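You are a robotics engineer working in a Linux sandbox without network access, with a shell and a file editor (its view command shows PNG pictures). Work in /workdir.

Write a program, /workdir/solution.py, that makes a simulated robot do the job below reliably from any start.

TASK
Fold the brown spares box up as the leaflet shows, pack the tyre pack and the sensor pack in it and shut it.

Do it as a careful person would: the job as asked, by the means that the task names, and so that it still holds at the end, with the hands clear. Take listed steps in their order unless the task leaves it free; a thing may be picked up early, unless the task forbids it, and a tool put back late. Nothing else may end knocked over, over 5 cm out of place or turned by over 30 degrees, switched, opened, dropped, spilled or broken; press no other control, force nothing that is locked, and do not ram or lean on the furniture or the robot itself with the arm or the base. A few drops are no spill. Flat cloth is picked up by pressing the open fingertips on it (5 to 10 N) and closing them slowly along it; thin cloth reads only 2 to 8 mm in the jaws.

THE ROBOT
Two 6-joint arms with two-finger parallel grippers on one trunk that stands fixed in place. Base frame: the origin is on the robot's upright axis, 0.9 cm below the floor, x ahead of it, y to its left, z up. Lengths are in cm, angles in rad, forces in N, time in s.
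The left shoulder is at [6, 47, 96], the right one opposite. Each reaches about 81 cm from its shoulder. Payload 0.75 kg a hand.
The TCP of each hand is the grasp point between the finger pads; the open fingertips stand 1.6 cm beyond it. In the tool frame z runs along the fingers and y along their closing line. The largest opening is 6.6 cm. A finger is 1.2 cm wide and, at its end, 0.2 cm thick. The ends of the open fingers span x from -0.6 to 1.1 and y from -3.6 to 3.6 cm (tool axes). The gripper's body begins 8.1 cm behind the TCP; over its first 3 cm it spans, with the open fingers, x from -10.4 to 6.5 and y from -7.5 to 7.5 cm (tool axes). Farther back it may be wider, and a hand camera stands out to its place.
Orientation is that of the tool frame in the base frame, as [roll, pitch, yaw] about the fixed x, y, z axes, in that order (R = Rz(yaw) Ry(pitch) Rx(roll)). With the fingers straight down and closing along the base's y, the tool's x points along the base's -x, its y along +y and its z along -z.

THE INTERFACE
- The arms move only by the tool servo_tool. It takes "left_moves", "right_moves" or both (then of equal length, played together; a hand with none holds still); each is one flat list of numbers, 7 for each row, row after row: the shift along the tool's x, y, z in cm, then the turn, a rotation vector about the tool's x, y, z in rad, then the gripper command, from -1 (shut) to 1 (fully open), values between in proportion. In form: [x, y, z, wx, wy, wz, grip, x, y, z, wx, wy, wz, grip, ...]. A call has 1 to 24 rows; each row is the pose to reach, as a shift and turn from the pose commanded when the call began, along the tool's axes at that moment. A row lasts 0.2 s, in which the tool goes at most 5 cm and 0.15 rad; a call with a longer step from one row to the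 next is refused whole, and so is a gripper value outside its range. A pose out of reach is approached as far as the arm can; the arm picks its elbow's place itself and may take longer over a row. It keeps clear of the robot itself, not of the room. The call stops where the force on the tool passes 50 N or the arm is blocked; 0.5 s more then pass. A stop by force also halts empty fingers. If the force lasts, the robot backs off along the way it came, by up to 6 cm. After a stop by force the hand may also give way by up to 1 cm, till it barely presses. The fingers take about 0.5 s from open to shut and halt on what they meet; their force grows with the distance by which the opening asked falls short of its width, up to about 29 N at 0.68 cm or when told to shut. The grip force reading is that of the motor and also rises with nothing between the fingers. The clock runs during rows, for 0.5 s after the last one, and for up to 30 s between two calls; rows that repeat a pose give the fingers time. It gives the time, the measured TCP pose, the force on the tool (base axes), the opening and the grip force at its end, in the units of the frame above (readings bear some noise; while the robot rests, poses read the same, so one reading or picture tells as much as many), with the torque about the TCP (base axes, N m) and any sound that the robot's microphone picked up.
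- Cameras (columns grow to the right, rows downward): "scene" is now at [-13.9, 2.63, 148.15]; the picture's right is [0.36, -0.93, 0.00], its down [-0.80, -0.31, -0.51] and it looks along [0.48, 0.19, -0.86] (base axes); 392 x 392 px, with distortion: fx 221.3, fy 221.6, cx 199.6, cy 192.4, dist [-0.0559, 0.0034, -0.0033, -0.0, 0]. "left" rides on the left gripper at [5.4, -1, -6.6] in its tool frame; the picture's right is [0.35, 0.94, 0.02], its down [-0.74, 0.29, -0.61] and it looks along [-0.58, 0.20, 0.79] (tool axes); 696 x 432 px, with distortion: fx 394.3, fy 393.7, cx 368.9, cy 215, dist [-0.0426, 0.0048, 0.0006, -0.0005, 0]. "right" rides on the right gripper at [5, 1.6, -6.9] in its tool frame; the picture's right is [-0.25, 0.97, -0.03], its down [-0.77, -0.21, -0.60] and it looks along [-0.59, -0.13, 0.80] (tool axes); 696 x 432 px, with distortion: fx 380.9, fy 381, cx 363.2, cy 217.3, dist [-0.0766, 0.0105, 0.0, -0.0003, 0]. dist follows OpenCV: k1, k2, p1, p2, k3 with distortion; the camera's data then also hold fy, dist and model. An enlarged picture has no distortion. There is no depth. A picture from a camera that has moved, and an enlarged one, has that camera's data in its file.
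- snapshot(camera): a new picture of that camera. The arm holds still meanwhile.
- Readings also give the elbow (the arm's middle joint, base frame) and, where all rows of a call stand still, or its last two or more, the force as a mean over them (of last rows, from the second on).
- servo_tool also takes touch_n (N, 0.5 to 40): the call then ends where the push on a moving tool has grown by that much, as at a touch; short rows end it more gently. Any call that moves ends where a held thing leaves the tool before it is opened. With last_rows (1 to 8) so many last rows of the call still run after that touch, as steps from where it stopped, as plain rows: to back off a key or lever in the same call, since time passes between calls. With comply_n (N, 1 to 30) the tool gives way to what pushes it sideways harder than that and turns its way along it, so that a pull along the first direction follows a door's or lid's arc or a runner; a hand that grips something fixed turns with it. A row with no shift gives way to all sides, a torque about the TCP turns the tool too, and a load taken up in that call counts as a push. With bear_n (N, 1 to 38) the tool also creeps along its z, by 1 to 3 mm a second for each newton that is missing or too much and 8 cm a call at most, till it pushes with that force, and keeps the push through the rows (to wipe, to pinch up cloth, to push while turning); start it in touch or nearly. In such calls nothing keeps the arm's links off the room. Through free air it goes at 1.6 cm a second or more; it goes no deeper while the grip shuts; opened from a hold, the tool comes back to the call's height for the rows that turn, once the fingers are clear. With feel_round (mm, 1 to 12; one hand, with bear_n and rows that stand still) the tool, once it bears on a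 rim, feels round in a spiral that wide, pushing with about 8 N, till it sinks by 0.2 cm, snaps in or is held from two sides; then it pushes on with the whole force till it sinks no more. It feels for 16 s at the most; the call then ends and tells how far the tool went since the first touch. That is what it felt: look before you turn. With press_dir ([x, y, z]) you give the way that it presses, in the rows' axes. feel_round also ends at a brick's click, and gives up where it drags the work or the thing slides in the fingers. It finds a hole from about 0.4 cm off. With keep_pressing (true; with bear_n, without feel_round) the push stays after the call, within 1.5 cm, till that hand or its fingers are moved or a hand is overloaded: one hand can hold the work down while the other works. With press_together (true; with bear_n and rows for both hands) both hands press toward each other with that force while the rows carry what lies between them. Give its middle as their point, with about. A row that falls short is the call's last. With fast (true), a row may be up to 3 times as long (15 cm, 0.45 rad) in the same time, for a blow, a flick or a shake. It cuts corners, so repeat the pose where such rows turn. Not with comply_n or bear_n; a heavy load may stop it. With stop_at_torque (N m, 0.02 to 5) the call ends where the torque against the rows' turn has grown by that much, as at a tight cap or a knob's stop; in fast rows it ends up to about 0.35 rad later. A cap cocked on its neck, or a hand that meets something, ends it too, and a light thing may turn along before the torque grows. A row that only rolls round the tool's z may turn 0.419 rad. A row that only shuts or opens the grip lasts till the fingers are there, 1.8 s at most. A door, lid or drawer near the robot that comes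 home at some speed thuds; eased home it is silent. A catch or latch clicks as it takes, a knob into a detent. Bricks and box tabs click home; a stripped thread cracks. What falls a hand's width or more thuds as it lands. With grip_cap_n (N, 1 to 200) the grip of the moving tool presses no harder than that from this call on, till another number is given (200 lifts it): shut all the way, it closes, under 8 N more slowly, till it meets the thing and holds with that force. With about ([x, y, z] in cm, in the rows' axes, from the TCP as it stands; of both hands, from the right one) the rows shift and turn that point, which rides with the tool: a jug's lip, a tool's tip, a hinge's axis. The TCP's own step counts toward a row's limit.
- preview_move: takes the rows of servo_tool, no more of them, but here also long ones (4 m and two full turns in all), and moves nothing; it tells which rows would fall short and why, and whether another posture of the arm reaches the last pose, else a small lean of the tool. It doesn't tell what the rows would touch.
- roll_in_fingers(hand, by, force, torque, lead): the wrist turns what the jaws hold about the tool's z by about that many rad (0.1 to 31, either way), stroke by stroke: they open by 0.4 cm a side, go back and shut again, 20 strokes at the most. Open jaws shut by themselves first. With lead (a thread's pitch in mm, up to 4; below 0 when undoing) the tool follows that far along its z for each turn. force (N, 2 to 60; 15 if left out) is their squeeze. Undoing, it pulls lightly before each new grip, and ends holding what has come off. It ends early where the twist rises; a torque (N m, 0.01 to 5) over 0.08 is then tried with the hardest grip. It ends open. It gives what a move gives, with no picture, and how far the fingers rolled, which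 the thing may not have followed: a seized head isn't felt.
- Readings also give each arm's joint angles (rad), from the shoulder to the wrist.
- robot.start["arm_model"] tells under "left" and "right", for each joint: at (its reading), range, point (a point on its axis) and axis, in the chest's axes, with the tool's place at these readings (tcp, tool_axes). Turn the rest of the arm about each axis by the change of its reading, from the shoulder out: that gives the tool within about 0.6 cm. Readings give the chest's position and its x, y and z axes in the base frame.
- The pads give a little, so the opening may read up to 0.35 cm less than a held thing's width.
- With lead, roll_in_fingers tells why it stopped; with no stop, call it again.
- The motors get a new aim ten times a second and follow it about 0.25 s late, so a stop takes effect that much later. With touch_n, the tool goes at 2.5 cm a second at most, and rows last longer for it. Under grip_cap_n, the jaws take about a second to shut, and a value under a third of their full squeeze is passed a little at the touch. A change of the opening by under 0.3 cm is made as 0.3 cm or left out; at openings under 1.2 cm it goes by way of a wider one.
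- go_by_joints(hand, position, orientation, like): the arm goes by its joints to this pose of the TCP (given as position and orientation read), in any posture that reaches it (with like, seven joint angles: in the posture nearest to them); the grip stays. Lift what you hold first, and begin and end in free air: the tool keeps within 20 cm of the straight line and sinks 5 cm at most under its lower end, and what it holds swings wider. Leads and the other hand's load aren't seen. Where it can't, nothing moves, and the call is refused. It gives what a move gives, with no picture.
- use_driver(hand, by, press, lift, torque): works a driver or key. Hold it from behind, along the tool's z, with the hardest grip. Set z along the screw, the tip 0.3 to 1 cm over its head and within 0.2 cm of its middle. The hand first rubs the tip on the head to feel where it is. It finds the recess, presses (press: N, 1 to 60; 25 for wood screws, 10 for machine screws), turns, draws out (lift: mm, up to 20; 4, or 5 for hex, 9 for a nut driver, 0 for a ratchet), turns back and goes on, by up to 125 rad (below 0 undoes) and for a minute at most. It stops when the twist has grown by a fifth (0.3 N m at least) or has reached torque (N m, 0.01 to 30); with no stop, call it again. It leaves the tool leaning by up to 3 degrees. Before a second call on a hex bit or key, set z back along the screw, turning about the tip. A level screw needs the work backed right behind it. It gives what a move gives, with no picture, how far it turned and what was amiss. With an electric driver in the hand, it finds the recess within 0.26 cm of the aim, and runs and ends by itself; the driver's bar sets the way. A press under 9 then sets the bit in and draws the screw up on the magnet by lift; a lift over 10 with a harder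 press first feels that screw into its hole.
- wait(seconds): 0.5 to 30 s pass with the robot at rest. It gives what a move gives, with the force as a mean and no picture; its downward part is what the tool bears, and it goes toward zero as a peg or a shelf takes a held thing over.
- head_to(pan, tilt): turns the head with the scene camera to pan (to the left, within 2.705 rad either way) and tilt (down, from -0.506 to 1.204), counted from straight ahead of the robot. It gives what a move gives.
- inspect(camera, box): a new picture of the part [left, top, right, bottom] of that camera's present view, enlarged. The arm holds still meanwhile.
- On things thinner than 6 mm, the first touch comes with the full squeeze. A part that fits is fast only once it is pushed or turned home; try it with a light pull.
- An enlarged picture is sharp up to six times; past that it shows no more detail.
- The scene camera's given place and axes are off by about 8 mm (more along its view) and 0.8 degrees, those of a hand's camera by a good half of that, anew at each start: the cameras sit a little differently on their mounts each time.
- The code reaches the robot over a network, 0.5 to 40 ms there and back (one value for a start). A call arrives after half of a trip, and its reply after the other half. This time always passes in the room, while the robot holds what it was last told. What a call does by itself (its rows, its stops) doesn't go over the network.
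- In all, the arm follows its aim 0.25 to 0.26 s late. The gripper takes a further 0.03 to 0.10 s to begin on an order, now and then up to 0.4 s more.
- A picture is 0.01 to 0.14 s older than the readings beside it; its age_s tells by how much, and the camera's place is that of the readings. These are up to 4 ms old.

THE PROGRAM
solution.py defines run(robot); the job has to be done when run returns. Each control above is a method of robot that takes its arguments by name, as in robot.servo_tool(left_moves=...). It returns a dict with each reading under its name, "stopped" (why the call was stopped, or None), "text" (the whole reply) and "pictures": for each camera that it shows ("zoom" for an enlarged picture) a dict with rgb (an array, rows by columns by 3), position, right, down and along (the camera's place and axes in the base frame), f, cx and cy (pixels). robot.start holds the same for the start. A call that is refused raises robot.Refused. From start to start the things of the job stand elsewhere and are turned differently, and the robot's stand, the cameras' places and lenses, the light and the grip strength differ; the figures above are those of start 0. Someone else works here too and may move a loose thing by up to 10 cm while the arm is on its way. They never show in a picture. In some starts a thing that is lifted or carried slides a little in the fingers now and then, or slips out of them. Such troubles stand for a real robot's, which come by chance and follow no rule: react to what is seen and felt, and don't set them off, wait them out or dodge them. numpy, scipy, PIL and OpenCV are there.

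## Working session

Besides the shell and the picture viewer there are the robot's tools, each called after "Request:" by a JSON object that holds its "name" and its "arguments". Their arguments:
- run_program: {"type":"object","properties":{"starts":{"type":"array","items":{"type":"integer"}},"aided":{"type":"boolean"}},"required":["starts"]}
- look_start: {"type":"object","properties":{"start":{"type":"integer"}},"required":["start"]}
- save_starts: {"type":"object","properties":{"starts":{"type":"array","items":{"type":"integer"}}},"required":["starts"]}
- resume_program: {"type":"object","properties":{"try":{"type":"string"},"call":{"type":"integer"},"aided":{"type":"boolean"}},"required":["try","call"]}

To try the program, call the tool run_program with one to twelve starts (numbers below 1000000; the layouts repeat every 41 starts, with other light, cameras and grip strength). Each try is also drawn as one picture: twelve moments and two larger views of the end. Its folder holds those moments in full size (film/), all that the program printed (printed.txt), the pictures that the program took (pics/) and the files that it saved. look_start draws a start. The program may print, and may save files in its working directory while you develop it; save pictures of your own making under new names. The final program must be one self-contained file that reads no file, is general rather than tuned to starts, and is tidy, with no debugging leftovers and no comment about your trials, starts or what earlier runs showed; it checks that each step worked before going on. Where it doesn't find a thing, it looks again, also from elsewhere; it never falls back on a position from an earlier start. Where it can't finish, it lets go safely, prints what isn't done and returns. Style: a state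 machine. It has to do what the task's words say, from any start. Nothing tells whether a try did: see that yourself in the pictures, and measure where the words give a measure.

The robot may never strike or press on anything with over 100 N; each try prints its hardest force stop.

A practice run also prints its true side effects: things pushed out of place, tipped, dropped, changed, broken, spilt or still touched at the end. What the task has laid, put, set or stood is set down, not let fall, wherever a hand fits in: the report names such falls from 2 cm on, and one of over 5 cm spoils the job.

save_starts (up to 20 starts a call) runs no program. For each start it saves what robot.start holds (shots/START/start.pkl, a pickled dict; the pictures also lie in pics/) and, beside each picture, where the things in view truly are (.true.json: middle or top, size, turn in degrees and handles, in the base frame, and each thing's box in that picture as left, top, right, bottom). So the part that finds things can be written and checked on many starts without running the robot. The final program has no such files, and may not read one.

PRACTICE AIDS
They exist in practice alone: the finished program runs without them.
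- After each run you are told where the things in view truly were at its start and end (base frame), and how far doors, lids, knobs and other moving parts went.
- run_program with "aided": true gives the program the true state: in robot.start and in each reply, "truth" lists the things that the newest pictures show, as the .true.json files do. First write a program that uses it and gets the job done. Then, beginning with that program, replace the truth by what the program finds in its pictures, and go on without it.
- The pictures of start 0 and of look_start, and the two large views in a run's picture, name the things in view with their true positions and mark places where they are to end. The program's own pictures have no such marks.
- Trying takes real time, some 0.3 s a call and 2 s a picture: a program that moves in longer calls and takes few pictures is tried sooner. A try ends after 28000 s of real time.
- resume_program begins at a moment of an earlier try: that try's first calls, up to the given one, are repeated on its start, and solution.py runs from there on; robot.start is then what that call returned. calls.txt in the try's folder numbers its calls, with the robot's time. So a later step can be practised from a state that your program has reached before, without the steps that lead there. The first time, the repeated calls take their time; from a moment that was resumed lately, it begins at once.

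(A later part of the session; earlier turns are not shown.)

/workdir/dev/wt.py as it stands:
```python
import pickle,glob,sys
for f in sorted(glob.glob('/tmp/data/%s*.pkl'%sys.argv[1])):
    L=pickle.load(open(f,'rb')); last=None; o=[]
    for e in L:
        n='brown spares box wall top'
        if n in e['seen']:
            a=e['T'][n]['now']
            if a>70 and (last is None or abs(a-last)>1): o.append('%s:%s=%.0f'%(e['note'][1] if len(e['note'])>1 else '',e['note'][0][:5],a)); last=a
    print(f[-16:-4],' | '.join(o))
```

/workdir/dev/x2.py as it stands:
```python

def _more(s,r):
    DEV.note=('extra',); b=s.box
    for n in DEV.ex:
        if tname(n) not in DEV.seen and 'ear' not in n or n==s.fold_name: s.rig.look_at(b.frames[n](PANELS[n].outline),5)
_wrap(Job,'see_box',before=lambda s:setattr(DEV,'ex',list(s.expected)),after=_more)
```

```bash
cd /workdir && cp -r src /tmp/src_171 && dev/rs - - "" x2.py && df -h /tmp /workdir | tail -2 && du -sh runs /tmp/data
```

```text
/dev/vda        252G   18G   64G  22% /
/dev/vda        252G   18G   64G  22% /
9.1G	runs
6.4G	/tmp/data
```

Request:
{"name": "run_program", "arguments": {"starts": [219,173,22,33,246,249,253,257,263,277], "aided": true}}

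```text
start 219: the program ran to its end; ended at 1451 s after 788 calls; force stops 0; side effects: none; picture: runs/171_start219/film.png
truly, at the start (base frame, cm): brown spares box middle [35.5, 11.8, 73.5], turned -8.0 degrees; tyre pack middle [54.0, -3.7, 74.2], turned 147.0 degrees; brown spares box inside top [35.6, 11.9, 73.6], turned -8.0 degrees; sensor pack middle [29.5, -18.6, 74.2], turned -178.0 degrees; brown spares box inner wall middle [33.1, -5.3, 73.5], turned to -0.0 degrees (shut 90.0, open 0.0); brown spares box wall top middle [33.6, -2.4, 73.5], turned to -0.0 degrees (shut 90.0, open 0.0); brown spares box front wall middle [34.0, 0.6, 73.5], turned to -0.0 degrees (shut 90.0, open 0.0); brown spares box right front ear middle [45.2, -0.9, 73.5], turned to -0.0 degrees (shut 90.0, open 0.0); brown spares box left side middle [24.3, 13.4, 73.5], turned to -0.0 degrees (shut 90.0, open 0.0); brown spares box left back ear middle [25.9, 24.5, 73.5], turned to 0.0 degrees (shut 90.0, open 0.0); brown spares box back wall middle [37.1, 23.0, 73.5], turned to -0.0 degrees (shut 90.0, open 0.0); brown spares box left front ear middle [22.8, 2.2, 73.5], turned to -0.0 degrees (shut 90.0, open 0.0); brown spares box left lid wing middle [28.5, 35.5, 73.5], turned to 0.0 degrees (shut 90.0, open 0.0); brown spares box lid middle [38.6, 33.7, 73.5], turned to 0.0 degrees (shut 90.0, open 0.0); brown spares box right side middle [46.8, 10.2, 73.5], turned to -0.0 degrees (shut 90.0, open 0.0); brown spares box right back ear middle [48.3, 21.3, 73.5], turned to 0.0 degrees (shut 90.0, open 0.0)
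truly, at the end (base frame, cm): brown spares box middle [38.2, -7.3, 73.5], turned -1.0 degrees; tyre pack middle [35.3, -7.2, 74.5], turned -91.0 degrees; brown spares box inside top [38.2, -7.1, 73.6], turned -1.0 degrees; brown spares box wall top middle [38.1, -15.7, 78.8], turned to 90.1 degrees (shut 90.0, open 0.0); brown spares box front wall middle [38.1, -16.0, 76.1], turned to 89.5 degrees (shut 90.0, open 0.0); brown spares box inner wall middle [38.1, -15.3, 76.2], turned to 89.1 degrees (shut 90.0, open 0.0); brown spares box lid flap middle [38.1, -14.9, 76.5], turned to 88.9 degrees (shut 90.0, open 0.0)
truly, parts that move: brown spares box inner wall turns from 90 (shut) to 0 (open) degrees: -0 at the start, -0 to 112.5 on the way, 89.1 at the end; brown spares box wall top turns from 90 (shut) to 0 (open) degrees: -0 at the start, -0 to 99.9 on the way, 90.1 at the end; brown spares box front wall turns from 90 (shut) to 0 (open) degrees: -0 at the start, -0 to 92.3 on the way, 89.5 at the end; brown spares box right front ear turns from 90 (shut) to 0 (open) degrees: -0 at the start, -20.4 to 139.9 on the way, 89.6 at the end; brown spares box left side turns from 90 (shut) to 0 (open) degrees: -0 at the start, -0 to 146.6 on the way, 89.3 at the end; brown spares box left back ear turns from 90 (shut) to 0 (open) degrees: 0 at the start, -27.9 to 160.4 on the way, 94.2 at the end; brown spares box back wall turns from 90 (shut) to 0 (open) degrees: -0 at the start, -2.3 to 90.5 on the way, 89.1 at the end; brown spares box left front ear turns from 90 (shut) to 0 (open) degrees: -0 at the start, -27.9 to 147.8 on the way, 89.6 at the end

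start 173: the program ran to its end; ended at 1097 s after 564 calls; force stops 0; side effects: none; picture: runs/171_start173/film.png
truly, at the start (base frame, cm): brown spares box middle [38.7, 4.1, 74.6], turned 15.0 degrees; tyre pack middle [52.1, -16.0, 75.3], turned 43.0 degrees; brown spares box inside top [38.6, 4.3, 74.7], turned 15.0 degrees; sensor pack middle [45.8, -27.7, 75.4], turned 82.0 degrees; brown spares box left back ear middle [24.9, 12.2, 74.6], turned to 0.0 degrees (shut 90.0, open 0.0); brown spares box left side middle [27.7, 1.3, 74.6], turned to -0.0 degrees (shut 90.0, open 0.0); brown spares box left front ear middle [30.6, -9.6, 74.6], turned to -0.0 degrees (shut 90.0, open 0.0); brown spares box back wall middle [35.8, 15.1, 74.6], turned to -0.0 degrees (shut 90.0, open 0.0); brown spares box inner wall middle [43.0, -12.6, 74.6], turned to -0.0 degrees (shut 90.0, open 0.0); brown spares box wall top middle [42.3, -9.7, 74.6], turned to -0.0 degrees (shut 90.0, open 0.0); brown spares box front wall middle [41.5, -6.8, 74.6], turned to -0.0 degrees (shut 90.0, open 0.0); brown spares box left lid wing middle [23.1, 23.3, 74.6], turned to 0.0 degrees (shut 90.0, open 0.0); brown spares box lid middle [33.1, 25.5, 74.6], turned to 0.0 degrees (shut 90.0, open 0.0); brown spares box right back ear middle [46.8, 17.9, 74.6], turned to 0.0 degrees (shut 90.0, open 0.0); brown spares box right side middle [49.6, 7.0, 74.6], turned to 0.0 degrees (shut 90.0, open 0.0); brown spares box right lid wing middle [42.9, 28.5, 74.6], turned to 0.0 degrees (shut 90.0, open 0.0)
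truly, at the end (base frame, cm): brown spares box middle [39.5, -7.5, 74.6], turned 1.0 degrees; tyre pack middle [36.3, -7.1, 75.6], turned 90.0 degrees; brown spares box inside top [39.5, -7.3, 74.7], turned 1.0 degrees; brown spares box wall top middle [39.6, -15.8, 79.9], turned to 90.5 degrees (shut 90.0, open 0.0); spares box leaflet middle [63.8, 29.7, 87.7], turned -82.0 degrees; brown spares box left front ear middle [33.9, -15.9, 77.3], turned to 89.6 degrees (shut 90.0, open 0.0); brown spares box front wall middle [39.6, -16.2, 77.3], turned to 89.5 degrees (shut 90.0, open 0.0); brown spares box inner wall middle [39.6, -15.4, 77.3], turned to 88.8 degrees (shut 90.0, open 0.0); brown spares box lid flap middle [39.6, -15.0, 77.7], turned to 87.8 degrees (shut 90.0, open 0.0); brown spares box right front ear middle [45.4, -15.7, 77.3], turned to 89.6 degrees (shut 90.0, open 0.0)
truly, parts that move: brown spares box left back ear turns from 90 (shut) to 0 (open) degrees: 0 at the start, -27.9 to 154.9 on the way, 89.7 at the end; brown spares box left side turns from 90 (shut) to 0 (open) degrees: -0 at the start, -0 to 146.6 on the way, 89.3 at the end; brown spares box left front ear turns from 90 (shut) to 0 (open) degrees: -0 at the start, -27.9 to 148.3 on the way, 89.6 at the end; brown spares box back wall turns from 90 (shut) to 0 (open) degrees: -0 at the start, -2.4 to 90.5 on the way, 88 at the end; brown spares box inner wall turns from 90 (shut) to 0 (open) degrees: -0 at the start, -0 to 110.2 on the way, 88.8 at the end; brown spares box wall top turns from 90 (shut) to 0 (open) degrees: -0 at the start, -0 to 98.2 on the way, 90.5 at the end; brown spares box front wall turns from 90 (shut) to 0 (open) degrees: -0 at the start, -0 to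 91.3 on the way, 89.5 at the end; brown spares box left lid wing turns from 90 (shut) to 0 (open) degrees: 0 at the start, 0 to 161.6 on the way, 96.1 at the end

start 22: the program ran to its end; ended at 1166 s after 634 calls; force stops 0; side effects: none; picture: runs/171_start22/film.png
truly, at the start (base frame, cm): brown spares box middle [41.0, 8.4, 75.0], turned -46.0 degrees; tyre pack middle [40.4, -23.5, 75.8], turned 87.0 degrees; brown spares box inside top [41.1, 8.5, 75.1], turned -46.0 degrees; sensor pack middle [30.8, -16.4, 75.8], turned 48.0 degrees; brown spares box right front ear middle [40.7, -7.6, 75.0], turned to -0.0 degrees (shut 90.0, open 0.0); brown spares box left side middle [33.1, 16.5, 75.0], turned to -0.0 degrees (shut 90.0, open 0.0); brown spares box left front ear middle [25.0, 8.7, 75.0], turned to -0.0 degrees (shut 90.0, open 0.0); brown spares box inner wall middle [28.5, -3.6, 75.0], turned to -0.0 degrees (shut 90.0, open 0.0); brown spares box wall top middle [30.6, -1.5, 75.0], turned to -0.0 degrees (shut 90.0, open 0.0); brown spares box left back ear middle [41.3, 24.3, 75.0], turned to 0.0 degrees (shut 90.0, open 0.0); brown spares box front wall middle [32.8, 0.5, 75.0], turned to -0.0 degrees (shut 90.0, open 0.0); brown spares box right side middle [48.8, 0.2, 75.0], turned to -0.0 degrees (shut 90.0, open 0.0); brown spares box back wall middle [49.1, 16.2, 75.0], turned to -0.0 degrees (shut 90.0, open 0.0); brown spares box left lid wing middle [50.1, 31.3, 75.0], turned to 0.0 degrees (shut 90.0, open 0.0); brown spares box right back ear middle [56.9, 8.0, 75.0], turned to 0.0 degrees (shut 90.0, open 0.0); brown spares box lid middle [56.9, 23.7, 75.0], turned to 0.0 degrees (shut 90.0, open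 0.0)
truly, at the end (base frame, cm): brown spares box middle [38.4, -5.5, 75.0], turned -5.0 degrees; brown spares box inside top [38.4, -5.4, 75.1], turned -5.0 degrees; brown spares box wall top middle [37.6, -13.9, 80.3], turned to 90.2 degrees (shut 90.0, open 0.0); brown spares box front wall middle [37.6, -14.2, 77.7], turned to 89.5 degrees (shut 90.0, open 0.0); brown spares box left front ear middle [31.9, -13.3, 77.7], turned to 89.6 degrees (shut 90.0, open 0.0); brown spares box inner wall middle [37.7, -13.5, 77.7], turned to 89.1 degrees (shut 90.0, open 0.0); brown spares box lid flap middle [37.7, -13.1, 78.1], turned to 89.6 degrees (shut 90.0, open 0.0); brown spares box right front ear middle [43.4, -14.4, 77.7], turned to 89.6 degrees (shut 90.0, open 0.0)
truly, parts that move: brown spares box right front ear turns from 90 (shut) to 0 (open) degrees: -0 at the start, -12.6 to 142.7 on the way, 89.6 at the end; brown spares box left side turns from 90 (shut) to 0 (open) degrees: -0 at the start, -0 to 149.5 on the way, 89.8 at the end; brown spares box left front ear turns from 90 (shut) to 0 (open) degrees: -0 at the start, -39.5 to 148.5 on the way, 89.6 at the end; brown spares box inner wall turns from 90 (shut) to 0 (open) degrees: -0 at the start, -0 to 108.6 on the way, 89.1 at the end; brown spares box wall top turns from 90 (shut) to 0 (open) degrees: -0 at the start, -0 to 98.4 on the way, 90.2 at the end; brown spares box left back ear turns from 90 (shut) to 0 (open) degrees: 0 at the start, -39.5 to 155.8 on the way, 90 at the end; brown spares box front wall turns from 90 (shut) to 0 (open) degrees: -0 at the start, -0 to 91.1 on the way, 89.5 at the end; brown spares box right side turns from 90 (shut) to 0 (open) degrees: -0 at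 the start, -0 to 140.7 on the way, 89.2 at the end

start 33: the program ran to its end; ended at 1473 s after 797 calls; force stops 1, the hardest at 50 N; side effects: none; picture: runs/171_start33/film.png
truly, at the start (base frame, cm): brown spares box middle [30.8, 6.4, 74.4], turned -22.0 degrees; tyre pack middle [42.6, -20.2, 75.3], turned 65.0 degrees; brown spares box inside top [30.9, 6.5, 74.6], turned -22.0 degrees; sensor pack middle [45.6, -6.7, 75.1], turned -146.0 degrees; brown spares box right front ear middle [37.2, -8.2, 74.4], turned to -0.0 degrees (shut 90.0, open 0.0); brown spares box back wall middle [35.0, 16.9, 74.4], turned to -0.0 degrees (shut 90.0, open 0.0); brown spares box inner wall middle [24.5, -9.6, 74.4], turned to -0.0 degrees (shut 90.0, open 0.0); brown spares box left back ear middle [24.5, 21.0, 74.4], turned to 0.0 degrees (shut 90.0, open 0.0); brown spares box right back ear middle [45.5, 12.7, 74.4], turned to 0.0 degrees (shut 90.0, open 0.0); brown spares box left side middle [20.3, 10.6, 74.4], turned to -0.0 degrees (shut 90.0, open 0.0); brown spares box wall top middle [25.6, -6.9, 74.4], turned to -0.0 degrees (shut 90.0, open 0.0); brown spares box right side middle [41.4, 2.2, 74.4], turned to -0.0 degrees (shut 90.0, open 0.0); brown spares box lid middle [39.0, 27.0, 74.4], turned to 0.0 degrees (shut 90.0, open 0.0); brown spares box front wall middle [26.7, -4.1, 74.4], turned to -0.0 degrees (shut 90.0, open 0.0); brown spares box left lid wing middle [29.6, 31.1, 74.4], turned to 0.0 degrees (shut 90.0, open 0.0); brown spares box right lid wing middle [48.7, 23.5, 74.4], turned to 0.0 degrees (shut 90.0, open 0.0)
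truly, at the end (base frame, cm): brown spares box middle [37.4, -8.1, 74.4], turned -7.0 degrees; tyre pack middle [34.8, -7.8, 75.6], turned 83.0 degrees; brown spares box inside top [37.4, -8.0, 74.6], turned -7.0 degrees; sensor pack middle [40.6, -8.4, 75.4], turned -97.0 degrees; brown spares box wall top middle [36.4, -16.4, 79.7], turned to 88.5 degrees (shut 90.0, open 0.0); brown spares box front wall middle [36.4, -16.8, 77.1], turned to 89.5 degrees (shut 90.0, open 0.0); brown spares box left front ear middle [30.7, -15.7, 77.1], turned to 89.6 degrees (shut 90.0, open 0.0); brown spares box inner wall middle [36.5, -16.0, 77.1], turned to 90.8 degrees (shut 90.0, open 0.0); brown spares box lid flap middle [36.5, -15.6, 77.5], turned to 88.2 degrees (shut 90.0, open 0.0); brown spares box right front ear middle [42.2, -17.1, 77.1], turned to 89.6 degrees (shut 90.0, open 0.0)
truly, parts that move: brown spares box right front ear turns from 90 (shut) to 0 (open) degrees: -0 at the start, -22.5 to 138.5 on the way, 89.6 at the end; brown spares box back wall turns from 90 (shut) to 0 (open) degrees: -0 at the start, -2.4 to 90.6 on the way, 88.3 at the end; brown spares box inner wall turns from 90 (shut) to 0 (open) degrees: -0 at the start, -0 to 115 on the way, 90.8 at the end; brown spares box left back ear turns from 90 (shut) to 0 (open) degrees: 0 at the start, -30.9 to 158.1 on the way, 91.6 at the end; brown spares box right back ear turns from 90 (shut) to 0 (open) degrees: 0 at the start, -22.5 to 154.5 on the way, 89.6 at the end; brown spares box left side turns from 90 (shut) to 0 (open) degrees: -0 at the start, -0.1 to 147.5 on the way, 89.2 at the end; brown spares box wall top turns from 90 (shut) to 0 (open) degrees: -0 at the start, -0.1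 to 94.4 on the way, 88.5 at the end; brown spares box right side turns from 90 (shut) to 0 (open) degrees: -0 at the start, -0 to 144.3 on the way, 89.2 at the end

start 246: the program ran to its end; ended at 1253 s after 690 calls; force stops 0; side effects: none; picture: runs/171_start246/film.png
truly, at the start (base frame, cm): brown spares box middle [38.1, 27.9, 75.1], turned 22.0 degrees; tyre pack middle [37.5, -6.9, 75.9], turned -103.0 degrees; brown spares box inside top [38.0, 28.0, 75.2], turned 22.0 degrees; sensor pack middle [55.8, 6.5, 75.9], turned 43.0 degrees; brown spares box back wall middle [33.8, 38.4, 75.1], turned to -0.0 degrees (shut 90.0, open 0.0); brown spares box right back ear middle [44.4, 42.5, 75.1], turned to 0.0 degrees (shut 90.0, open 0.0); brown spares box lid middle [29.8, 48.4, 75.1], turned to 0.0 degrees (shut 90.0, open 0.0); brown spares box right lid wing middle [39.2, 52.5, 75.1], turned to 0.0 degrees (shut 90.0, open 0.0); brown spares box right side middle [48.6, 32.1, 75.1], turned to -0.0 degrees (shut 90.0, open 0.0); brown spares box left back ear middle [23.4, 34.1, 75.1], turned to 0.0 degrees (shut 90.0, open 0.0); brown spares box left lid wing middle [20.2, 44.9, 75.1], turned to 0.0 degrees (shut 90.0, open 0.0); brown spares box left side middle [27.6, 23.6, 75.1], turned to 0.0 degrees (shut 90.0, open 0.0); brown spares box lid flap middle [26.0, 58.0, 75.1], turned to 0.0 degrees (shut 90.0, open 0.0); brown spares box front wall middle [42.3, 17.4, 75.1], turned to -0.0 degrees (shut 90.0, open 0.0); brown spares box right front ear middle [52.7, 21.6, 75.1], turned to -0.0 degrees (shut 90.0, open 0.0); brown spares box wall top middle [43.4, 14.6, 75.1], turned to -0.0 degrees (shut 90.0, open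 0.0)
truly, at the end (base frame, cm): brown spares box middle [37.5, -5.7, 75.1], turned -3.0 degrees; tyre pack middle [34.2, -5.5, 76.2], turned -97.0 degrees; brown spares box inside top [37.5, -5.5, 75.2], turned -3.0 degrees; sensor pack middle [40.8, -5.8, 76.2], turned 86.0 degrees; brown spares box wall top middle [37.0, -14.0, 80.4], turned to 89.1 degrees (shut 90.0, open 0.0); brown spares box front wall middle [37.0, -14.3, 77.7], turned to 89.5 degrees (shut 90.0, open 0.0); brown spares box left front ear middle [31.2, -13.7, 77.8], turned to 89.6 degrees (shut 90.0, open 0.0); brown spares box inner wall middle [37.0, -13.6, 77.8], turned to 90.1 degrees (shut 90.0, open 0.0); brown spares box lid flap middle [37.0, -13.2, 78.3], turned to 87.8 degrees (shut 90.0, open 0.0); brown spares box right front ear middle [42.7, -14.3, 77.8], turned to 89.6 degrees (shut 90.0, open 0.0)
truly, parts that move: brown spares box back wall turns from 90 (shut) to 0 (open) degrees: -0 at the start, -2.3 to 90.5 on the way, 87.8 at the end; brown spares box right back ear turns from 90 (shut) to 0 (open) degrees: 0 at the start, -17.2 to 154 on the way, 91.5 at the end; brown spares box lid turns from 90 (shut) to 0 (open) degrees: 0 at the start, 0 to 91.9 on the way, 91.9 at the end; brown spares box right lid wing turns from 90 (shut) to 0 (open) degrees: 0 at the start, 0 to 167.6 on the way, 99.6 at the end; brown spares box right side turns from 90 (shut) to 0 (open) degrees: -0 at the start, -0 to 142.3 on the way, 89.2 at the end; brown spares box left back ear turns from 90 (shut) to 0 (open) degrees: 0 at the start, -19.5 to 154.6 on the way, 90.2 at the end; brown spares box left lid wing turns from 90 (shut) to 0 (open) degrees: 0 at the start, 0 to 158.3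 on the way, 94 at the end; brown spares box left side turns from 90 (shut) to 0 (open) degrees: 0 at the start, 0 to 143.2 on the way, 89.2 at the end

start 249: the program ran to its end; ended at 1112 s after 592 calls; force stops 0; side effects: none; picture: runs/171_start249/film.png
truly, at the start (base frame, cm): brown spares box middle [42.1, 2.9, 75.0], turned -10.0 degrees; tyre pack middle [34.6, -28.0, 75.7], turned -159.0 degrees; brown spares box inside top [42.1, 3.0, 75.2], turned -10.0 degrees; sensor pack middle [57.8, -31.5, 75.8], turned 72.0 degrees; brown spares box inner wall middle [39.1, -14.1, 75.0], turned to -0.0 degrees (shut 90.0, open 0.0); brown spares box wall top middle [39.6, -11.2, 75.0], turned to -0.0 degrees (shut 90.0, open 0.0); brown spares box left side middle [30.9, 4.8, 75.0], turned to -0.0 degrees (shut 90.0, open 0.0); brown spares box front wall middle [40.1, -8.3, 75.0], turned to -0.0 degrees (shut 90.0, open 0.0); brown spares box left front ear middle [29.0, -6.3, 75.0], turned to -0.0 degrees (shut 90.0, open 0.0); brown spares box left back ear middle [32.9, 15.9, 75.0], turned to 0.0 degrees (shut 90.0, open 0.0); brown spares box right front ear middle [51.2, -10.2, 75.0], turned to -0.0 degrees (shut 90.0, open 0.0); brown spares box back wall middle [44.1, 14.0, 75.0], turned to -0.0 degrees (shut 90.0, open 0.0); brown spares box left lid wing middle [35.9, 26.8, 75.0], turned to 0.0 degrees (shut 90.0, open 0.0); brown spares box right side middle [53.2, 0.9, 75.0], turned to -0.0 degrees (shut 90.0, open 0.0); brown spares box lid middle [46.0, 24.6, 75.0], turned to 0.0 degrees (shut 90.0, open 0.0); brown spares box right back ear middle [55.2, 12.0, 75.0], turned to 0.0 degrees (shut 90.0, open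 0.0)
truly, at the end (base frame, cm): brown spares box middle [40.8, -5.6, 75.0], turned 0.0 degrees; brown spares box inside top [40.8, -5.5, 75.2], turned 0.0 degrees; brown spares box wall top middle [40.9, -14.0, 80.3], turned to 90.3 degrees (shut 90.0, open 0.0); brown spares box left front ear middle [35.1, -14.0, 77.7], turned to 89.6 degrees (shut 90.0, open 0.0); brown spares box front wall middle [40.9, -14.3, 77.7], turned to 89.5 degrees (shut 90.0, open 0.0); brown spares box inner wall middle [40.9, -13.6, 77.7], turned to 89.0 degrees (shut 90.0, open 0.0); brown spares box lid flap middle [40.9, -13.2, 78.2], turned to 87.7 degrees (shut 90.0, open 0.0); brown spares box right front ear middle [46.6, -13.9, 77.7], turned to 89.6 degrees (shut 90.0, open 0.0)
truly, parts that move: brown spares box inner wall turns from 90 (shut) to 0 (open) degrees: -0 at the start, -0 to 111.1 on the way, 89 at the end; brown spares box wall top turns from 90 (shut) to 0 (open) degrees: -0 at the start, -0 to 98.5 on the way, 90.3 at the end; brown spares box left side turns from 90 (shut) to 0 (open) degrees: -0 at the start, -0 to 146.7 on the way, 89.2 at the end; brown spares box front wall turns from 90 (shut) to 0 (open) degrees: -0 at the start, -0 to 91.5 on the way, 89.5 at the end; brown spares box left front ear turns from 90 (shut) to 0 (open) degrees: -0 at the start, -27.9 to 147.6 on the way, 89.6 at the end; brown spares box left back ear turns from 90 (shut) to 0 (open) degrees: 0 at the start, -27.9 to 154.5 on the way, 89.8 at the end; brown spares box right front ear turns from 90 (shut) to 0 (open) degrees: -0 at the start, -20.7 to 140 on the way, 89.6 at the end; brown spares box back wall turns from 90 (shut) to 0 (open) degrees: -0 at the start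, -2.3 to 90.5 on the way, 87.6 at the end

start 253: the program ran to its end; ended at 1353 s after 735 calls; force stops 0; side effects: none; picture: runs/171_start253/film.png
truly, at the start (base frame, cm): brown spares box middle [35.3, 15.5, 74.2], turned 11.0 degrees; tyre pack middle [34.1, -19.6, 74.9], turned 132.0 degrees; brown spares box inside top [35.2, 15.7, 74.4], turned 11.0 degrees; sensor pack middle [41.0, -7.2, 75.0], turned -6.0 degrees; brown spares box back wall middle [33.1, 26.6, 74.2], turned to -0.0 degrees (shut 90.0, open 0.0); brown spares box right side middle [46.4, 17.6, 74.2], turned to -0.0 degrees (shut 90.0, open 0.0); brown spares box right back ear middle [44.3, 28.6, 74.2], turned to 0.0 degrees (shut 90.0, open 0.0); brown spares box left side middle [24.1, 13.4, 74.2], turned to -0.0 degrees (shut 90.0, open 0.0); brown spares box left back ear middle [22.1, 24.4, 74.2], turned to 0.0 degrees (shut 90.0, open 0.0); spares box leaflet middle [61.4, 24.3, 87.4], turned -74.0 degrees; brown spares box front wall middle [37.4, 4.4, 74.2], turned to -0.0 degrees (shut 90.0, open 0.0); brown spares box right front ear middle [48.5, 6.5, 74.2], turned to -0.0 degrees (shut 90.0, open 0.0); brown spares box lid middle [31.1, 37.2, 74.2], turned to 0.0 degrees (shut 90.0, open 0.0); brown spares box wall top middle [37.9, 1.4, 74.2], turned to -0.0 degrees (shut 90.0, open 0.0); brown spares box right lid wing middle [41.2, 39.5, 74.2], turned to 0.0 degrees (shut 90.0, open 0.0); brown spares box left front ear middle [26.2, 2.3, 74.2], turned to -0.0 degrees (shut 90.0, open 0.0)
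truly, at the end (base frame, cm): brown spares box middle [36.8, -10.8, 74.2], turned -3.0 degrees; brown spares box wall top middle [36.3, -19.1, 79.6], turned to 88.6 degrees (shut 90.0, open 0.0); brown spares box front wall middle [36.3, -19.4, 76.9], turned to 89.5 degrees (shut 90.0, open 0.0); brown spares box inner wall middle [36.3, -18.7, 76.9], turned to 90.7 degrees (shut 90.0, open 0.0); brown spares box lid flap middle [36.4, -18.3, 77.4], turned to 87.7 degrees (shut 90.0, open 0.0); spares box leaflet middle [61.4, 24.3, 87.4], turned -74.0 degrees
truly, parts that move: brown spares box back wall turns from 90 (shut) to 0 (open) degrees: -0 at the start, -3.4 to 90.5 on the way, 87.7 at the end; brown spares box right side turns from 90 (shut) to 0 (open) degrees: -0 at the start, -0 to 140.9 on the way, 89.2 at the end; brown spares box right back ear turns from 90 (shut) to 0 (open) degrees: 0 at the start, -12.9 to 158 on the way, 90.8 at the end; brown spares box left side turns from 90 (shut) to 0 (open) degrees: -0 at the start, -0 to 147.9 on the way, 89.2 at the end; brown spares box left back ear turns from 90 (shut) to 0 (open) degrees: 0 at the start, -32.7 to 172 on the way, 90.9 at the end; brown spares box front wall turns from 90 (shut) to 0 (open) degrees: -0 at the start, -0 to 91.6 on the way, 89.5 at the end; brown spares box right front ear turns from 90 (shut) to 0 (open) degrees: -0 at the start, -12.9 to 137.4 on the way, 89.6 at the end; brown spares box lid turns from 90 (shut) to 0 (open) degrees: 0 at the start, 0 to 92 on the way, 92 at the end

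start 257: the program ran to its end; ended at 1306 s after 705 calls; force stops 0; side effects: none; picture: runs/171_start257/film.png
truly, at the start (base frame, cm): brown spares box middle [37.3, 11.6, 74.1], turned 26.0 degrees; tyre pack middle [38.8, -24.8, 74.9], turned 79.0 degrees; brown spares box inside top [37.3, 11.7, 74.3], turned 26.0 degrees; sensor pack middle [53.3, -13.0, 74.9], turned -177.0 degrees; brown spares box back wall middle [32.3, 21.7, 74.1], turned to -0.0 degrees (shut 90.0, open 0.0); brown spares box right back ear middle [42.5, 26.6, 74.1], turned to 0.0 degrees (shut 90.0, open 0.0); brown spares box right side middle [47.5, 16.6, 74.1], turned to 0.0 degrees (shut 90.0, open 0.0); brown spares box inner wall middle [45.0, -3.9, 74.1], turned to -0.0 degrees (shut 90.0, open 0.0); brown spares box left front ear middle [32.2, -3.5, 74.1], turned to -0.0 degrees (shut 90.0, open 0.0); brown spares box left back ear middle [22.2, 16.7, 74.1], turned to 0.0 degrees (shut 90.0, open 0.0); brown spares box lid middle [27.6, 31.4, 74.1], turned to 0.0 degrees (shut 90.0, open 0.0); brown spares box wall top middle [43.7, -1.3, 74.1], turned to -0.0 degrees (shut 90.0, open 0.0); brown spares box left side middle [27.2, 6.6, 74.1], turned to -0.0 degrees (shut 90.0, open 0.0); brown spares box right lid wing middle [36.6, 36.3, 74.1], turned to 0.0 degrees (shut 90.0, open 0.0); brown spares box front wall middle [42.3, 1.4, 74.1], turned to -0.0 degrees (shut 90.0, open 0.0); brown spares box left lid wing middle [18.2, 27.2, 74.1], turned to 0.0 degrees (shut 90.0, open 0.0)
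truly, at the end (base frame, cm): brown spares box middle [39.8, -8.1, 74.1], turned -2.0 degrees; brown spares box inside top [39.8, -7.9, 74.3], turned -2.0 degrees; brown spares box wall top middle [39.5, -16.4, 79.5], turned to 89.9 degrees (shut 90.0, open 0.0); brown spares box left front ear middle [33.8, -16.2, 76.8], turned to 89.6 degrees (shut 90.0, open 0.0); brown spares box front wall middle [39.5, -16.7, 76.8], turned to 89.5 degrees (shut 90.0, open 0.0); brown spares box inner wall middle [39.5, -16.0, 76.8], turned to 89.3 degrees (shut 90.0, open 0.0); brown spares box lid flap middle [39.5, -15.6, 77.4], turned to 89.3 degrees (shut 90.0, open 0.0); brown spares box right front ear middle [45.3, -16.6, 76.8], turned to 89.6 degrees (shut 90.0, open 0.0)
truly, parts that move: brown spares box back wall turns from 90 (shut) to 0 (open) degrees: -0 at the start, -2.5 to 90.5 on the way, 88.8 at the end; brown spares box right back ear turns from 90 (shut) to 0 (open) degrees: 0 at the start, -25.1 to 161.7 on the way, 96.4 at the end; brown spares box right side turns from 90 (shut) to 0 (open) degrees: 0 at the start, 0 to 145.3 on the way, 89.2 at the end; brown spares box inner wall turns from 90 (shut) to 0 (open) degrees: -0 at the start, -0 to 110.8 on the way, 89.3 at the end; brown spares box left front ear turns from 90 (shut) to 0 (open) degrees: -0 at the start, -23.4 to 147.3 on the way, 89.6 at the end; brown spares box left back ear turns from 90 (shut) to 0 (open) degrees: 0 at the start, -23.3 to 154.7 on the way, 89.5 at the end; brown spares box lid turns from 90 (shut) to 0 (open) degrees: 0 at the start, 0 to 90.6 on the way, 90.6 at the end; brown spares box wall top turns from 90 (shut) to 0 (open) degrees: -0 at the start, -0 to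 99.5 on the way, 89.9 at the end

start 263: the program ran to its end; ended at 1202 s after 637 calls; force stops 0; side effects: none; picture: runs/171_start263/film.png
truly, at the start (base frame, cm): brown spares box middle [41.1, 6.8, 74.9], turned 3.0 degrees; tyre pack middle [51.0, -18.3, 75.6], turned 11.0 degrees; brown spares box inside top [41.1, 6.9, 75.0], turned 3.0 degrees; sensor pack middle [30.1, -17.4, 75.6], turned -112.0 degrees; brown spares box left side middle [29.8, 6.1, 74.9], turned to -0.0 degrees (shut 90.0, open 0.0); brown spares box left back ear middle [29.2, 17.3, 74.9], turned to 0.0 degrees (shut 90.0, open 0.0); brown spares box inner wall middle [42.1, -10.5, 74.9], turned to -0.0 degrees (shut 90.0, open 0.0); brown spares box back wall middle [40.5, 18.1, 74.9], turned to -0.0 degrees (shut 90.0, open 0.0); brown spares box wall top middle [42.0, -7.5, 74.9], turned to -0.0 degrees (shut 90.0, open 0.0); brown spares box left front ear middle [30.5, -5.1, 74.9], turned to -0.0 degrees (shut 90.0, open 0.0); brown spares box front wall middle [41.8, -4.6, 74.9], turned to -0.0 degrees (shut 90.0, open 0.0); brown spares box right side middle [52.4, 7.4, 74.9], turned to -0.0 degrees (shut 90.0, open 0.0); brown spares box left lid wing middle [29.6, 28.6, 74.9], turned to 0.0 degrees (shut 90.0, open 0.0); brown spares box lid middle [39.8, 28.8, 74.9], turned to 0.0 degrees (shut 90.0, open 0.0); brown spares box right back ear middle [51.7, 18.7, 74.9], turned to 0.0 degrees (shut 90.0, open 0.0); brown spares box right front ear middle [53.1, -3.8, 74.9], turned to -0.0 degrees (shut 90.0, open 0.0)
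truly, at the end (base frame, cm): brown spares box middle [40.2, -8.6, 74.9], turned -2.0 degrees; brown spares box wall top middle [39.9, -16.9, 80.2], turned to 90.1 degrees (shut 90.0, open 0.0); brown spares box front wall middle [39.9, -17.3, 77.5], turned to 89.5 degrees (shut 90.0, open 0.0); brown spares box inner wall middle [39.9, -16.5, 77.6], turned to 89.1 degrees (shut 90.0, open 0.0); brown spares box lid flap middle [39.9, -16.1, 78.1], turned to 88.4 degrees (shut 90.0, open 0.0)
truly, parts that move: brown spares box left side turns from 90 (shut) to 0 (open) degrees: -0 at the start, -0 to 146.6 on the way, 89.2 at the end; brown spares box left back ear turns from 90 (shut) to 0 (open) degrees: 0 at the start, -27.9 to 154.5 on the way, 89.9 at the end; brown spares box inner wall turns from 90 (shut) to 0 (open) degrees: -0 at the start, -0.1 to 109.1 on the way, 89.1 at the end; brown spares box back wall turns from 90 (shut) to 0 (open) degrees: -0 at the start, -2.3 to 90.5 on the way, 88.3 at the end; brown spares box wall top turns from 90 (shut) to 0 (open) degrees: -0 at the start, -0.2 to 98.5 on the way, 90.1 at the end; brown spares box left front ear turns from 90 (shut) to 0 (open) degrees: -0 at the start, -27.9 to 145.8 on the way, 89.6 at the end; brown spares box front wall turns from 90 (shut) to 0 (open) degrees: -0 at the start, -0 to 92 on the way, 89.5 at the end; brown spares box right side turns from 90 (shut) to 0 (open) degrees: -0 at the start, -0 to 142.4 on the way, 89.2 at the end

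start 277: the program ran to its end; ended at 1186 s after 629 calls; force stops 0; side effects: none; picture: runs/171_start277/film.png
truly, at the start (base frame, cm): brown spares box middle [46.2, 11.2, 74.2], turned -4.0 degrees; tyre pack middle [49.4, -19.9, 74.9], turned -173.0 degrees; brown spares box inside top [46.2, 11.4, 74.3], turned -4.0 degrees; sensor pack middle [55.1, -30.5, 75.0], turned 88.0 degrees; brown spares box left side middle [34.9, 12.1, 74.2], turned to -0.0 degrees (shut 90.0, open 0.0); brown spares box left front ear middle [34.0, 0.9, 74.2], turned to -0.0 degrees (shut 90.0, open 0.0); brown spares box left back ear middle [35.8, 23.3, 74.2], turned to 0.0 degrees (shut 90.0, open 0.0); brown spares box inner wall middle [44.8, -6.0, 74.2], turned to -0.0 degrees (shut 90.0, open 0.0); brown spares box wall top middle [45.0, -3.0, 74.2], turned to -0.0 degrees (shut 90.0, open 0.0); brown spares box front wall middle [45.3, -0.1, 74.2], turned to -0.0 degrees (shut 90.0, open 0.0); brown spares box back wall middle [47.1, 22.5, 74.2], turned to -0.0 degrees (shut 90.0, open 0.0); brown spares box left lid wing middle [37.7, 34.4, 74.2], turned to 0.0 degrees (shut 90.0, open 0.0); brown spares box right front ear middle [56.5, -0.9, 74.2], turned to -0.0 degrees (shut 90.0, open 0.0); brown spares box right side middle [57.4, 10.4, 74.2], turned to -0.0 degrees (shut 90.0, open 0.0); brown spares box lid middle [47.9, 33.3, 74.2], turned to 0.0 degrees (shut 90.0, open 0.0)
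truly, at the end (base frame, cm): brown spares box middle [41.4, -9.2, 74.2], turned -2.0 degrees; brown spares box inside top [41.4, -9.0, 74.3], turned -2.0 degrees; brown spares box wall top middle [41.1, -17.5, 79.5], turned to 90.1 degrees (shut 90.0, open 0.0); brown spares box left front ear middle [35.4, -17.3, 76.9], turned to 89.6 degrees (shut 90.0, open 0.0); brown spares box front wall middle [41.1, -17.9, 76.9], turned to 89.5 degrees (shut 90.0, open 0.0); brown spares box inner wall middle [41.1, -17.2, 76.9], turned to 89.2 degrees (shut 90.0, open 0.0); brown spares box lid flap middle [41.2, -16.7, 77.3], turned to 87.5 degrees (shut 90.0, open 0.0); brown spares box right front ear middle [46.9, -17.7, 76.9], turned to 89.6 degrees (shut 90.0, open 0.0)
truly, parts that move: brown spares box left side turns from 90 (shut) to 0 (open) degrees: -0 at the start, -0 to 146.6 on the way, 89.3 at the end; brown spares box left front ear turns from 90 (shut) to 0 (open) degrees: -0 at the start, -27.9 to 146.1 on the way, 89.6 at the end; brown spares box left back ear turns from 90 (shut) to 0 (open) degrees: 0 at the start, -27.9 to 158.3 on the way, 89.9 at the end; brown spares box inner wall turns from 90 (shut) to 0 (open) degrees: -0 at the start, -0 to 113.3 on the way, 89.2 at the end; brown spares box wall top turns from 90 (shut) to 0 (open) degrees: -0 at the start, -0 to 98.8 on the way, 90.1 at the end; brown spares box front wall turns from 90 (shut) to 0 (open) degrees: -0 at the start, -0 to 91.8 on the way, 89.5 at the end; brown spares box back wall turns from 90 (shut) to 0 (open) degrees: -0 at the start, -2.1 to 90.5 on the way, 87.6 at the end; brown spares box left lid wing turns from 90 (shut) to 0 (open) degrees: 0 at the start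, 0 to 155.6 on the way, 92.3 at the end
```

```bash
cd /workdir && dev/o 10 0 >/dev/null; dev/z 171; python3 dev/wt.py 171
```

```text
171_start173 cs ct sh lid fsl sh nsl fs ns nbe fbe nfe ffe sh fwl front roll !click,click lock nbe fw nw lid bwl flap bw wt pt ps shut {#564 The box is folded, packed and shut.} NF {#564 sim 1095 real 1168 cpu 104}
171_start219 cs ct ct sh sh ct6- lid fsl sh nsl sh fs ns nbe fbe nfe ffe fwl front roll roll lock !click,click sh nwl fwl fw sh nbe nw lid bwl flap bw wt pt ps shut {#788 The box is folded, packed and shut.} NF {#788 sim 1449 real 1497 cpu 148}
171_start22 ct cs sh ct4- {#179 refused right [ 0.86  0.83  0.97 -0.02  1.26 -1.2 ] [ 1.12  0.07  2.52 -2.77  0.6  -0.7 ]} lid sh fsl nsl fs ns nbe fbe nfe sh ffe fwl front roll !click,click lock fw nw lid bwl flap bw wt pt ps shut {#634 The box is folded, packed and shut.} NF {#634 sim 1163 real 1209 cpu 123}
171_start246 ct cs sh sh ct5- lid fsl sh nsl fs ns nbe fbe nfe ffe fwl sh front roll roll !click,click lock fw nw lid bwl flap bw wt pt ps shut {#690 The box is folded, packed and shut.} NF {#690 sim 1250 real 1309 cpu 129}
171_start249 ct sh ct3- lid fsl nsl fs ns nbe fbe nfe ffe fwl front roll !click,click lock fw nw lid bwl flap bw wt pt ps shut {#592 The box is folded, packed and shut.} NF {#592 sim 1110 real 1210 cpu 120}
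171_start253 ct cs sh sh ct5- lid fsl sh nsl sh fs ns nbe fbe nfe ffe fwl front roll roll !click,click lock nbe sh fbe fw nw lid bwl flap bw wt pt ps shut {#735 The box is folded, packed and shut.} NF {#735 sim 1350 real 1410 cpu 140}
171_start257 ct cs sh ct4- lid fsl sh nsl fs ns nbe fbe nfe ffe fwl ct front roll roll !click,click lock nbe nwl fw nw lid bwl flap bw wt pt ps shut {#705 The box is folded, packed and shut.} NF {#705 sim 1303 real 1368 cpu 132}
171_start263 ct cs sh ct5- {#143 one view is left out: the left hand has no clear way} lid sh fsl nsl fs ns nbe fbe nfe ffe fwl front roll !click,click lock fw nw nbe lid bwl flap bw wt pt ps shut {#637 The box is folded, packed and shut.} NF {#637 sim 1200 real 1273 cpu 126}
171_start277 ct sh ct4- lid sh fsl nsl fs ns nbe fbe nfe ffe fwl front roll lock !click,click nbe fw nw lid bwl flap bw wt pt ps shut {#629 The box is folded, packed and shut.} NF {#629 sim 1184 real 1265 cpu 123}
171_start33 {#54 one view is left out: the blank is not clear in the picture} {#57 one view is left out: the blank is not clear in the picture} {#61 one view is left out: the blank is not clear in the picture} {#65 one view is left out: the blank is not clear in the picture} ct cs sh ct5- lid sh fsl nsl fs sh ns nbe fbe nfe ffe fwl front roll roll lock lock lock lock lock !click,click fwl fw sh nw {#622 fold: stopped in row 15 (left hand): the force on the tool passed its limit at 50 N} nw lid nbe bwl flap bw wt pt ps shut {#797 The box is folded, packed and shut.} NF {#797 sim 1471 real 1501 cpu 156}
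171_start173 roll:see_b=80 | lock:see_b=91 | flap:see_b=89 | wall top:see_b=90
171_start219 roll:see_b=79 | lock:see_b=90 | near wing lift:see_b=88 | near wing:see_b=87 | wall top:see_b=90
/171_start22 roll:see_b=81 | lock:see_b=90
171_start246 roll:see_b=81 | lock:see_b=90 | flap:see_b=88
171_start249 roll:see_b=81 | lock:see_b=90 | flap:see_b=89 | wall top:see_b=90
171_start253 roll:see_b=80 | lock:see_b=88 | near back ear:see_b=87 | far back ear:see_b=86 | flap:see_b=84 | wall top:see_b=89
171_start257 roll:see_b=80 | lock:see_b=90 | near wing lift:see_b=88 | wall top:see_b=90
171_start263 roll:see_b=80 | lock:see_b=90 | flap:see_b=89 | wall top:see_b=90
171_start277 roll:see_b=80 | lock:see_b=90 | near back ear:see_b=89 | flap:see_b=88 | wall top:see_b=90
/171_start33 lock:see_b=74 | lock:see_b=89 | far wing lift:see_b=88 | near wing:see_b=87 | back wall:see_b=85 | wall top:see_b=89
```

```bash
cd /workdir && grep -B4 -A4 "passed its limit" runs/171_start33/out.txt | cut -c1-170; sed -n 614,626p runs/171_start33/calls.txt; sed -n 150,223p src/h_scripts.py; grep " cal " runs/171_start33/out.txt
```

```text
#571 fS=92 WT=80(89) IW=98(90) > far wing lift
#588 fW=29(35) LID=30 > far wing
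#604 nB=90(77) fW=93 LID=7 at 40.9 -6.7 9 > shift 38 -8 -6
#616 at 37.6 -7.7 -6 > near wing
#622 fold: stopped in row 15 (left hand): the force on the tool passed its limit at 50 N
#631 nW=39(45) > near wing
#647 nW=102 > lid
#663 LID=36 > near back ear
#683 nB=97 nW=94 LID=31(26) at 37.4 -7.4 -6 > back wall lift
614 1090.6 s inspect
615 1091.6 s inspect
616 1091.7 s inspect
617 1096.5 s go_by_joints
618 1096.5 s inspect
619 1100.1 s servo_tool
620 1101.9 s go_by_joints
621 1104.4 s servo_tool
622 1107.9 s servo_tool
623 1111.2 s servo_tool
624 1114.6 s servo_tool
625 1116.4 s go_by_joints
626 1120.8 s go_by_joints


def press_lid(hand, hold, lid):
    """The steps that press the raised lid flat, and those that let it up again."""
    arc = [replace(hold.opened(hold.opening), p=Frame.hinged(LID_HINGE * EY, EX, angle)(hold.p))
           for angle in np.linspace(lid + 20, 0, 5)]
    return ([Fly(hand, arc[0].raised_to(HOVER)), UNMOVED, move(hand, *arc, hold)],
            [move(hand, *arc[::-1], arc[0].raised_to(HOVER))])


def crease_moves(hand, hold, s, hinge, along, twist, tilt, width, now, top, dwell):
    """Folds a raised panel over a crease that runs along v, with the pad of the outer finger."""
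    h = SIDE[hand]
    R = attitude(-h * (90 - s * twist), tilt, -s * h * (5 + twist / 4))

    def at(out, up, inward=0.0, lift=0.0):
        return finger((s * (hinge + out), along, up + tip_drop(R)), R, FULL_OPENING, s * EX,
                      (-s * inward, 0, lift))

    def on_face(angle, push):
        out, up = vec(cosd(angle), sind(angle)) * (width if angle < 90 else width - 1.35)
        up = max(0.25 + up - 0.15 * cosd(angle) - 1.35 * (angle < 90), 0.35)
        return at(out + 0.15 * sind(angle), up, push * sind(max(angle, 90)), push * cosd(max(angle, 60)))

    def beside(angle):
        return at(width * cosd(angle) + 2.2, max(width * sind(angle) - 1.35, 0.4))

    rest = sprung_back(top)
    return [Fly(hand, beside(now).raised_to(HOVER + 3)),
            move(hand, beside(now).raised_to(HOVER), beside(now)),
            braced(hand, (on_face(angle, np.interp(angle, (20, 40, 125, 135), (6, 3.5, 3.5, 6.5)))
                          for angle in (now, *np.linspace(now, top, 20))), hold, dwell=dwell),
            move(hand, *(on_face(angle, 2) for angle in np.linspace(top, rest, 5)),
                 beside(rest), beside(rest).raised_to(HOVER))]


def side_scripts(side, angles, top=152, dwell=12):
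    s = ACROSS[side]
    for twist, tilt, hand in itertools.product((0, 12, 24), (33, 42), ('right', 'left')):
        hold = hold_key(OTHER[hand], -4 * s, -1.5 * SIDE[hand], 32, 21, 90)
        yield [*come_down(OTHER[hand], hold), UNMOVED,
               *crease_moves(hand, hold, s, HALF_BASE, 2.5 * SIDE[hand], twist, tilt, SIDE_HEIGHT,
                             angles[f'{side} side'], top, dwell),
               *go_up(OTHER[hand], hold)]


def wing_lift_scripts(side, angles, top=65):
    """For a wing that has stayed flat: the left jaws take it by its faces and turn it up."""
    s, lid = ACROSS[side], angles['lid']

    def on_wing(pitch):
        return on_lid(0, pitch, LID_LENGTH - 4) + s * (HALF_LID + 2.4) * EX

    def turned(pitch, angle, opening=0.0, back=0.0):
        return jaws_on('left', on_wing(pitch), pitch, opening, back).placed(
            Frame.hinged(on_lid(0, pitch, 0) + s * HALF_LID * EX, -s * backward(pitch), angle))

    for pitch in (36, 44, 30):
        yield held_by_front([
            *go_round('left', on_wing(lid), lid, 3),
            move('left', turned(pitch, 0, 4.5), turned(pitch, 0, 1.3), turned(pitch, 0), still_rows=3),
            move('left', *(turned(pitch, angle) for angle in np.linspace(0, top, 12)), dwell=4),
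            move('left', *[turned(pitch, top / 2, 3)] * 3, turned(pitch, top / 2, 3, 12))])


def wing_scripts(side, angles, top=158, dwell=8):
    s = ACROSS[side]
    for twist, (tilt, hold_tilt) in itertools.product((0, 12, 24), ((32, 31), (24, 40))):
        hold = hold_key('right', -4 * s, 17, hold_tilt, 22)
        down, up = press_lid('right', hold, angles['lid'])
        yield [*down, *crease_moves('left', hold, s, HALF_LID, 22, twist, tilt, WING_WIDTH,
                                    angles[f'{side} wing'], top, dwell), *up]


#81 cal [-0.21  0.36 -0.06  0.28]
#206 cal [ 0.02  0.46 -0.07  0.31]
```

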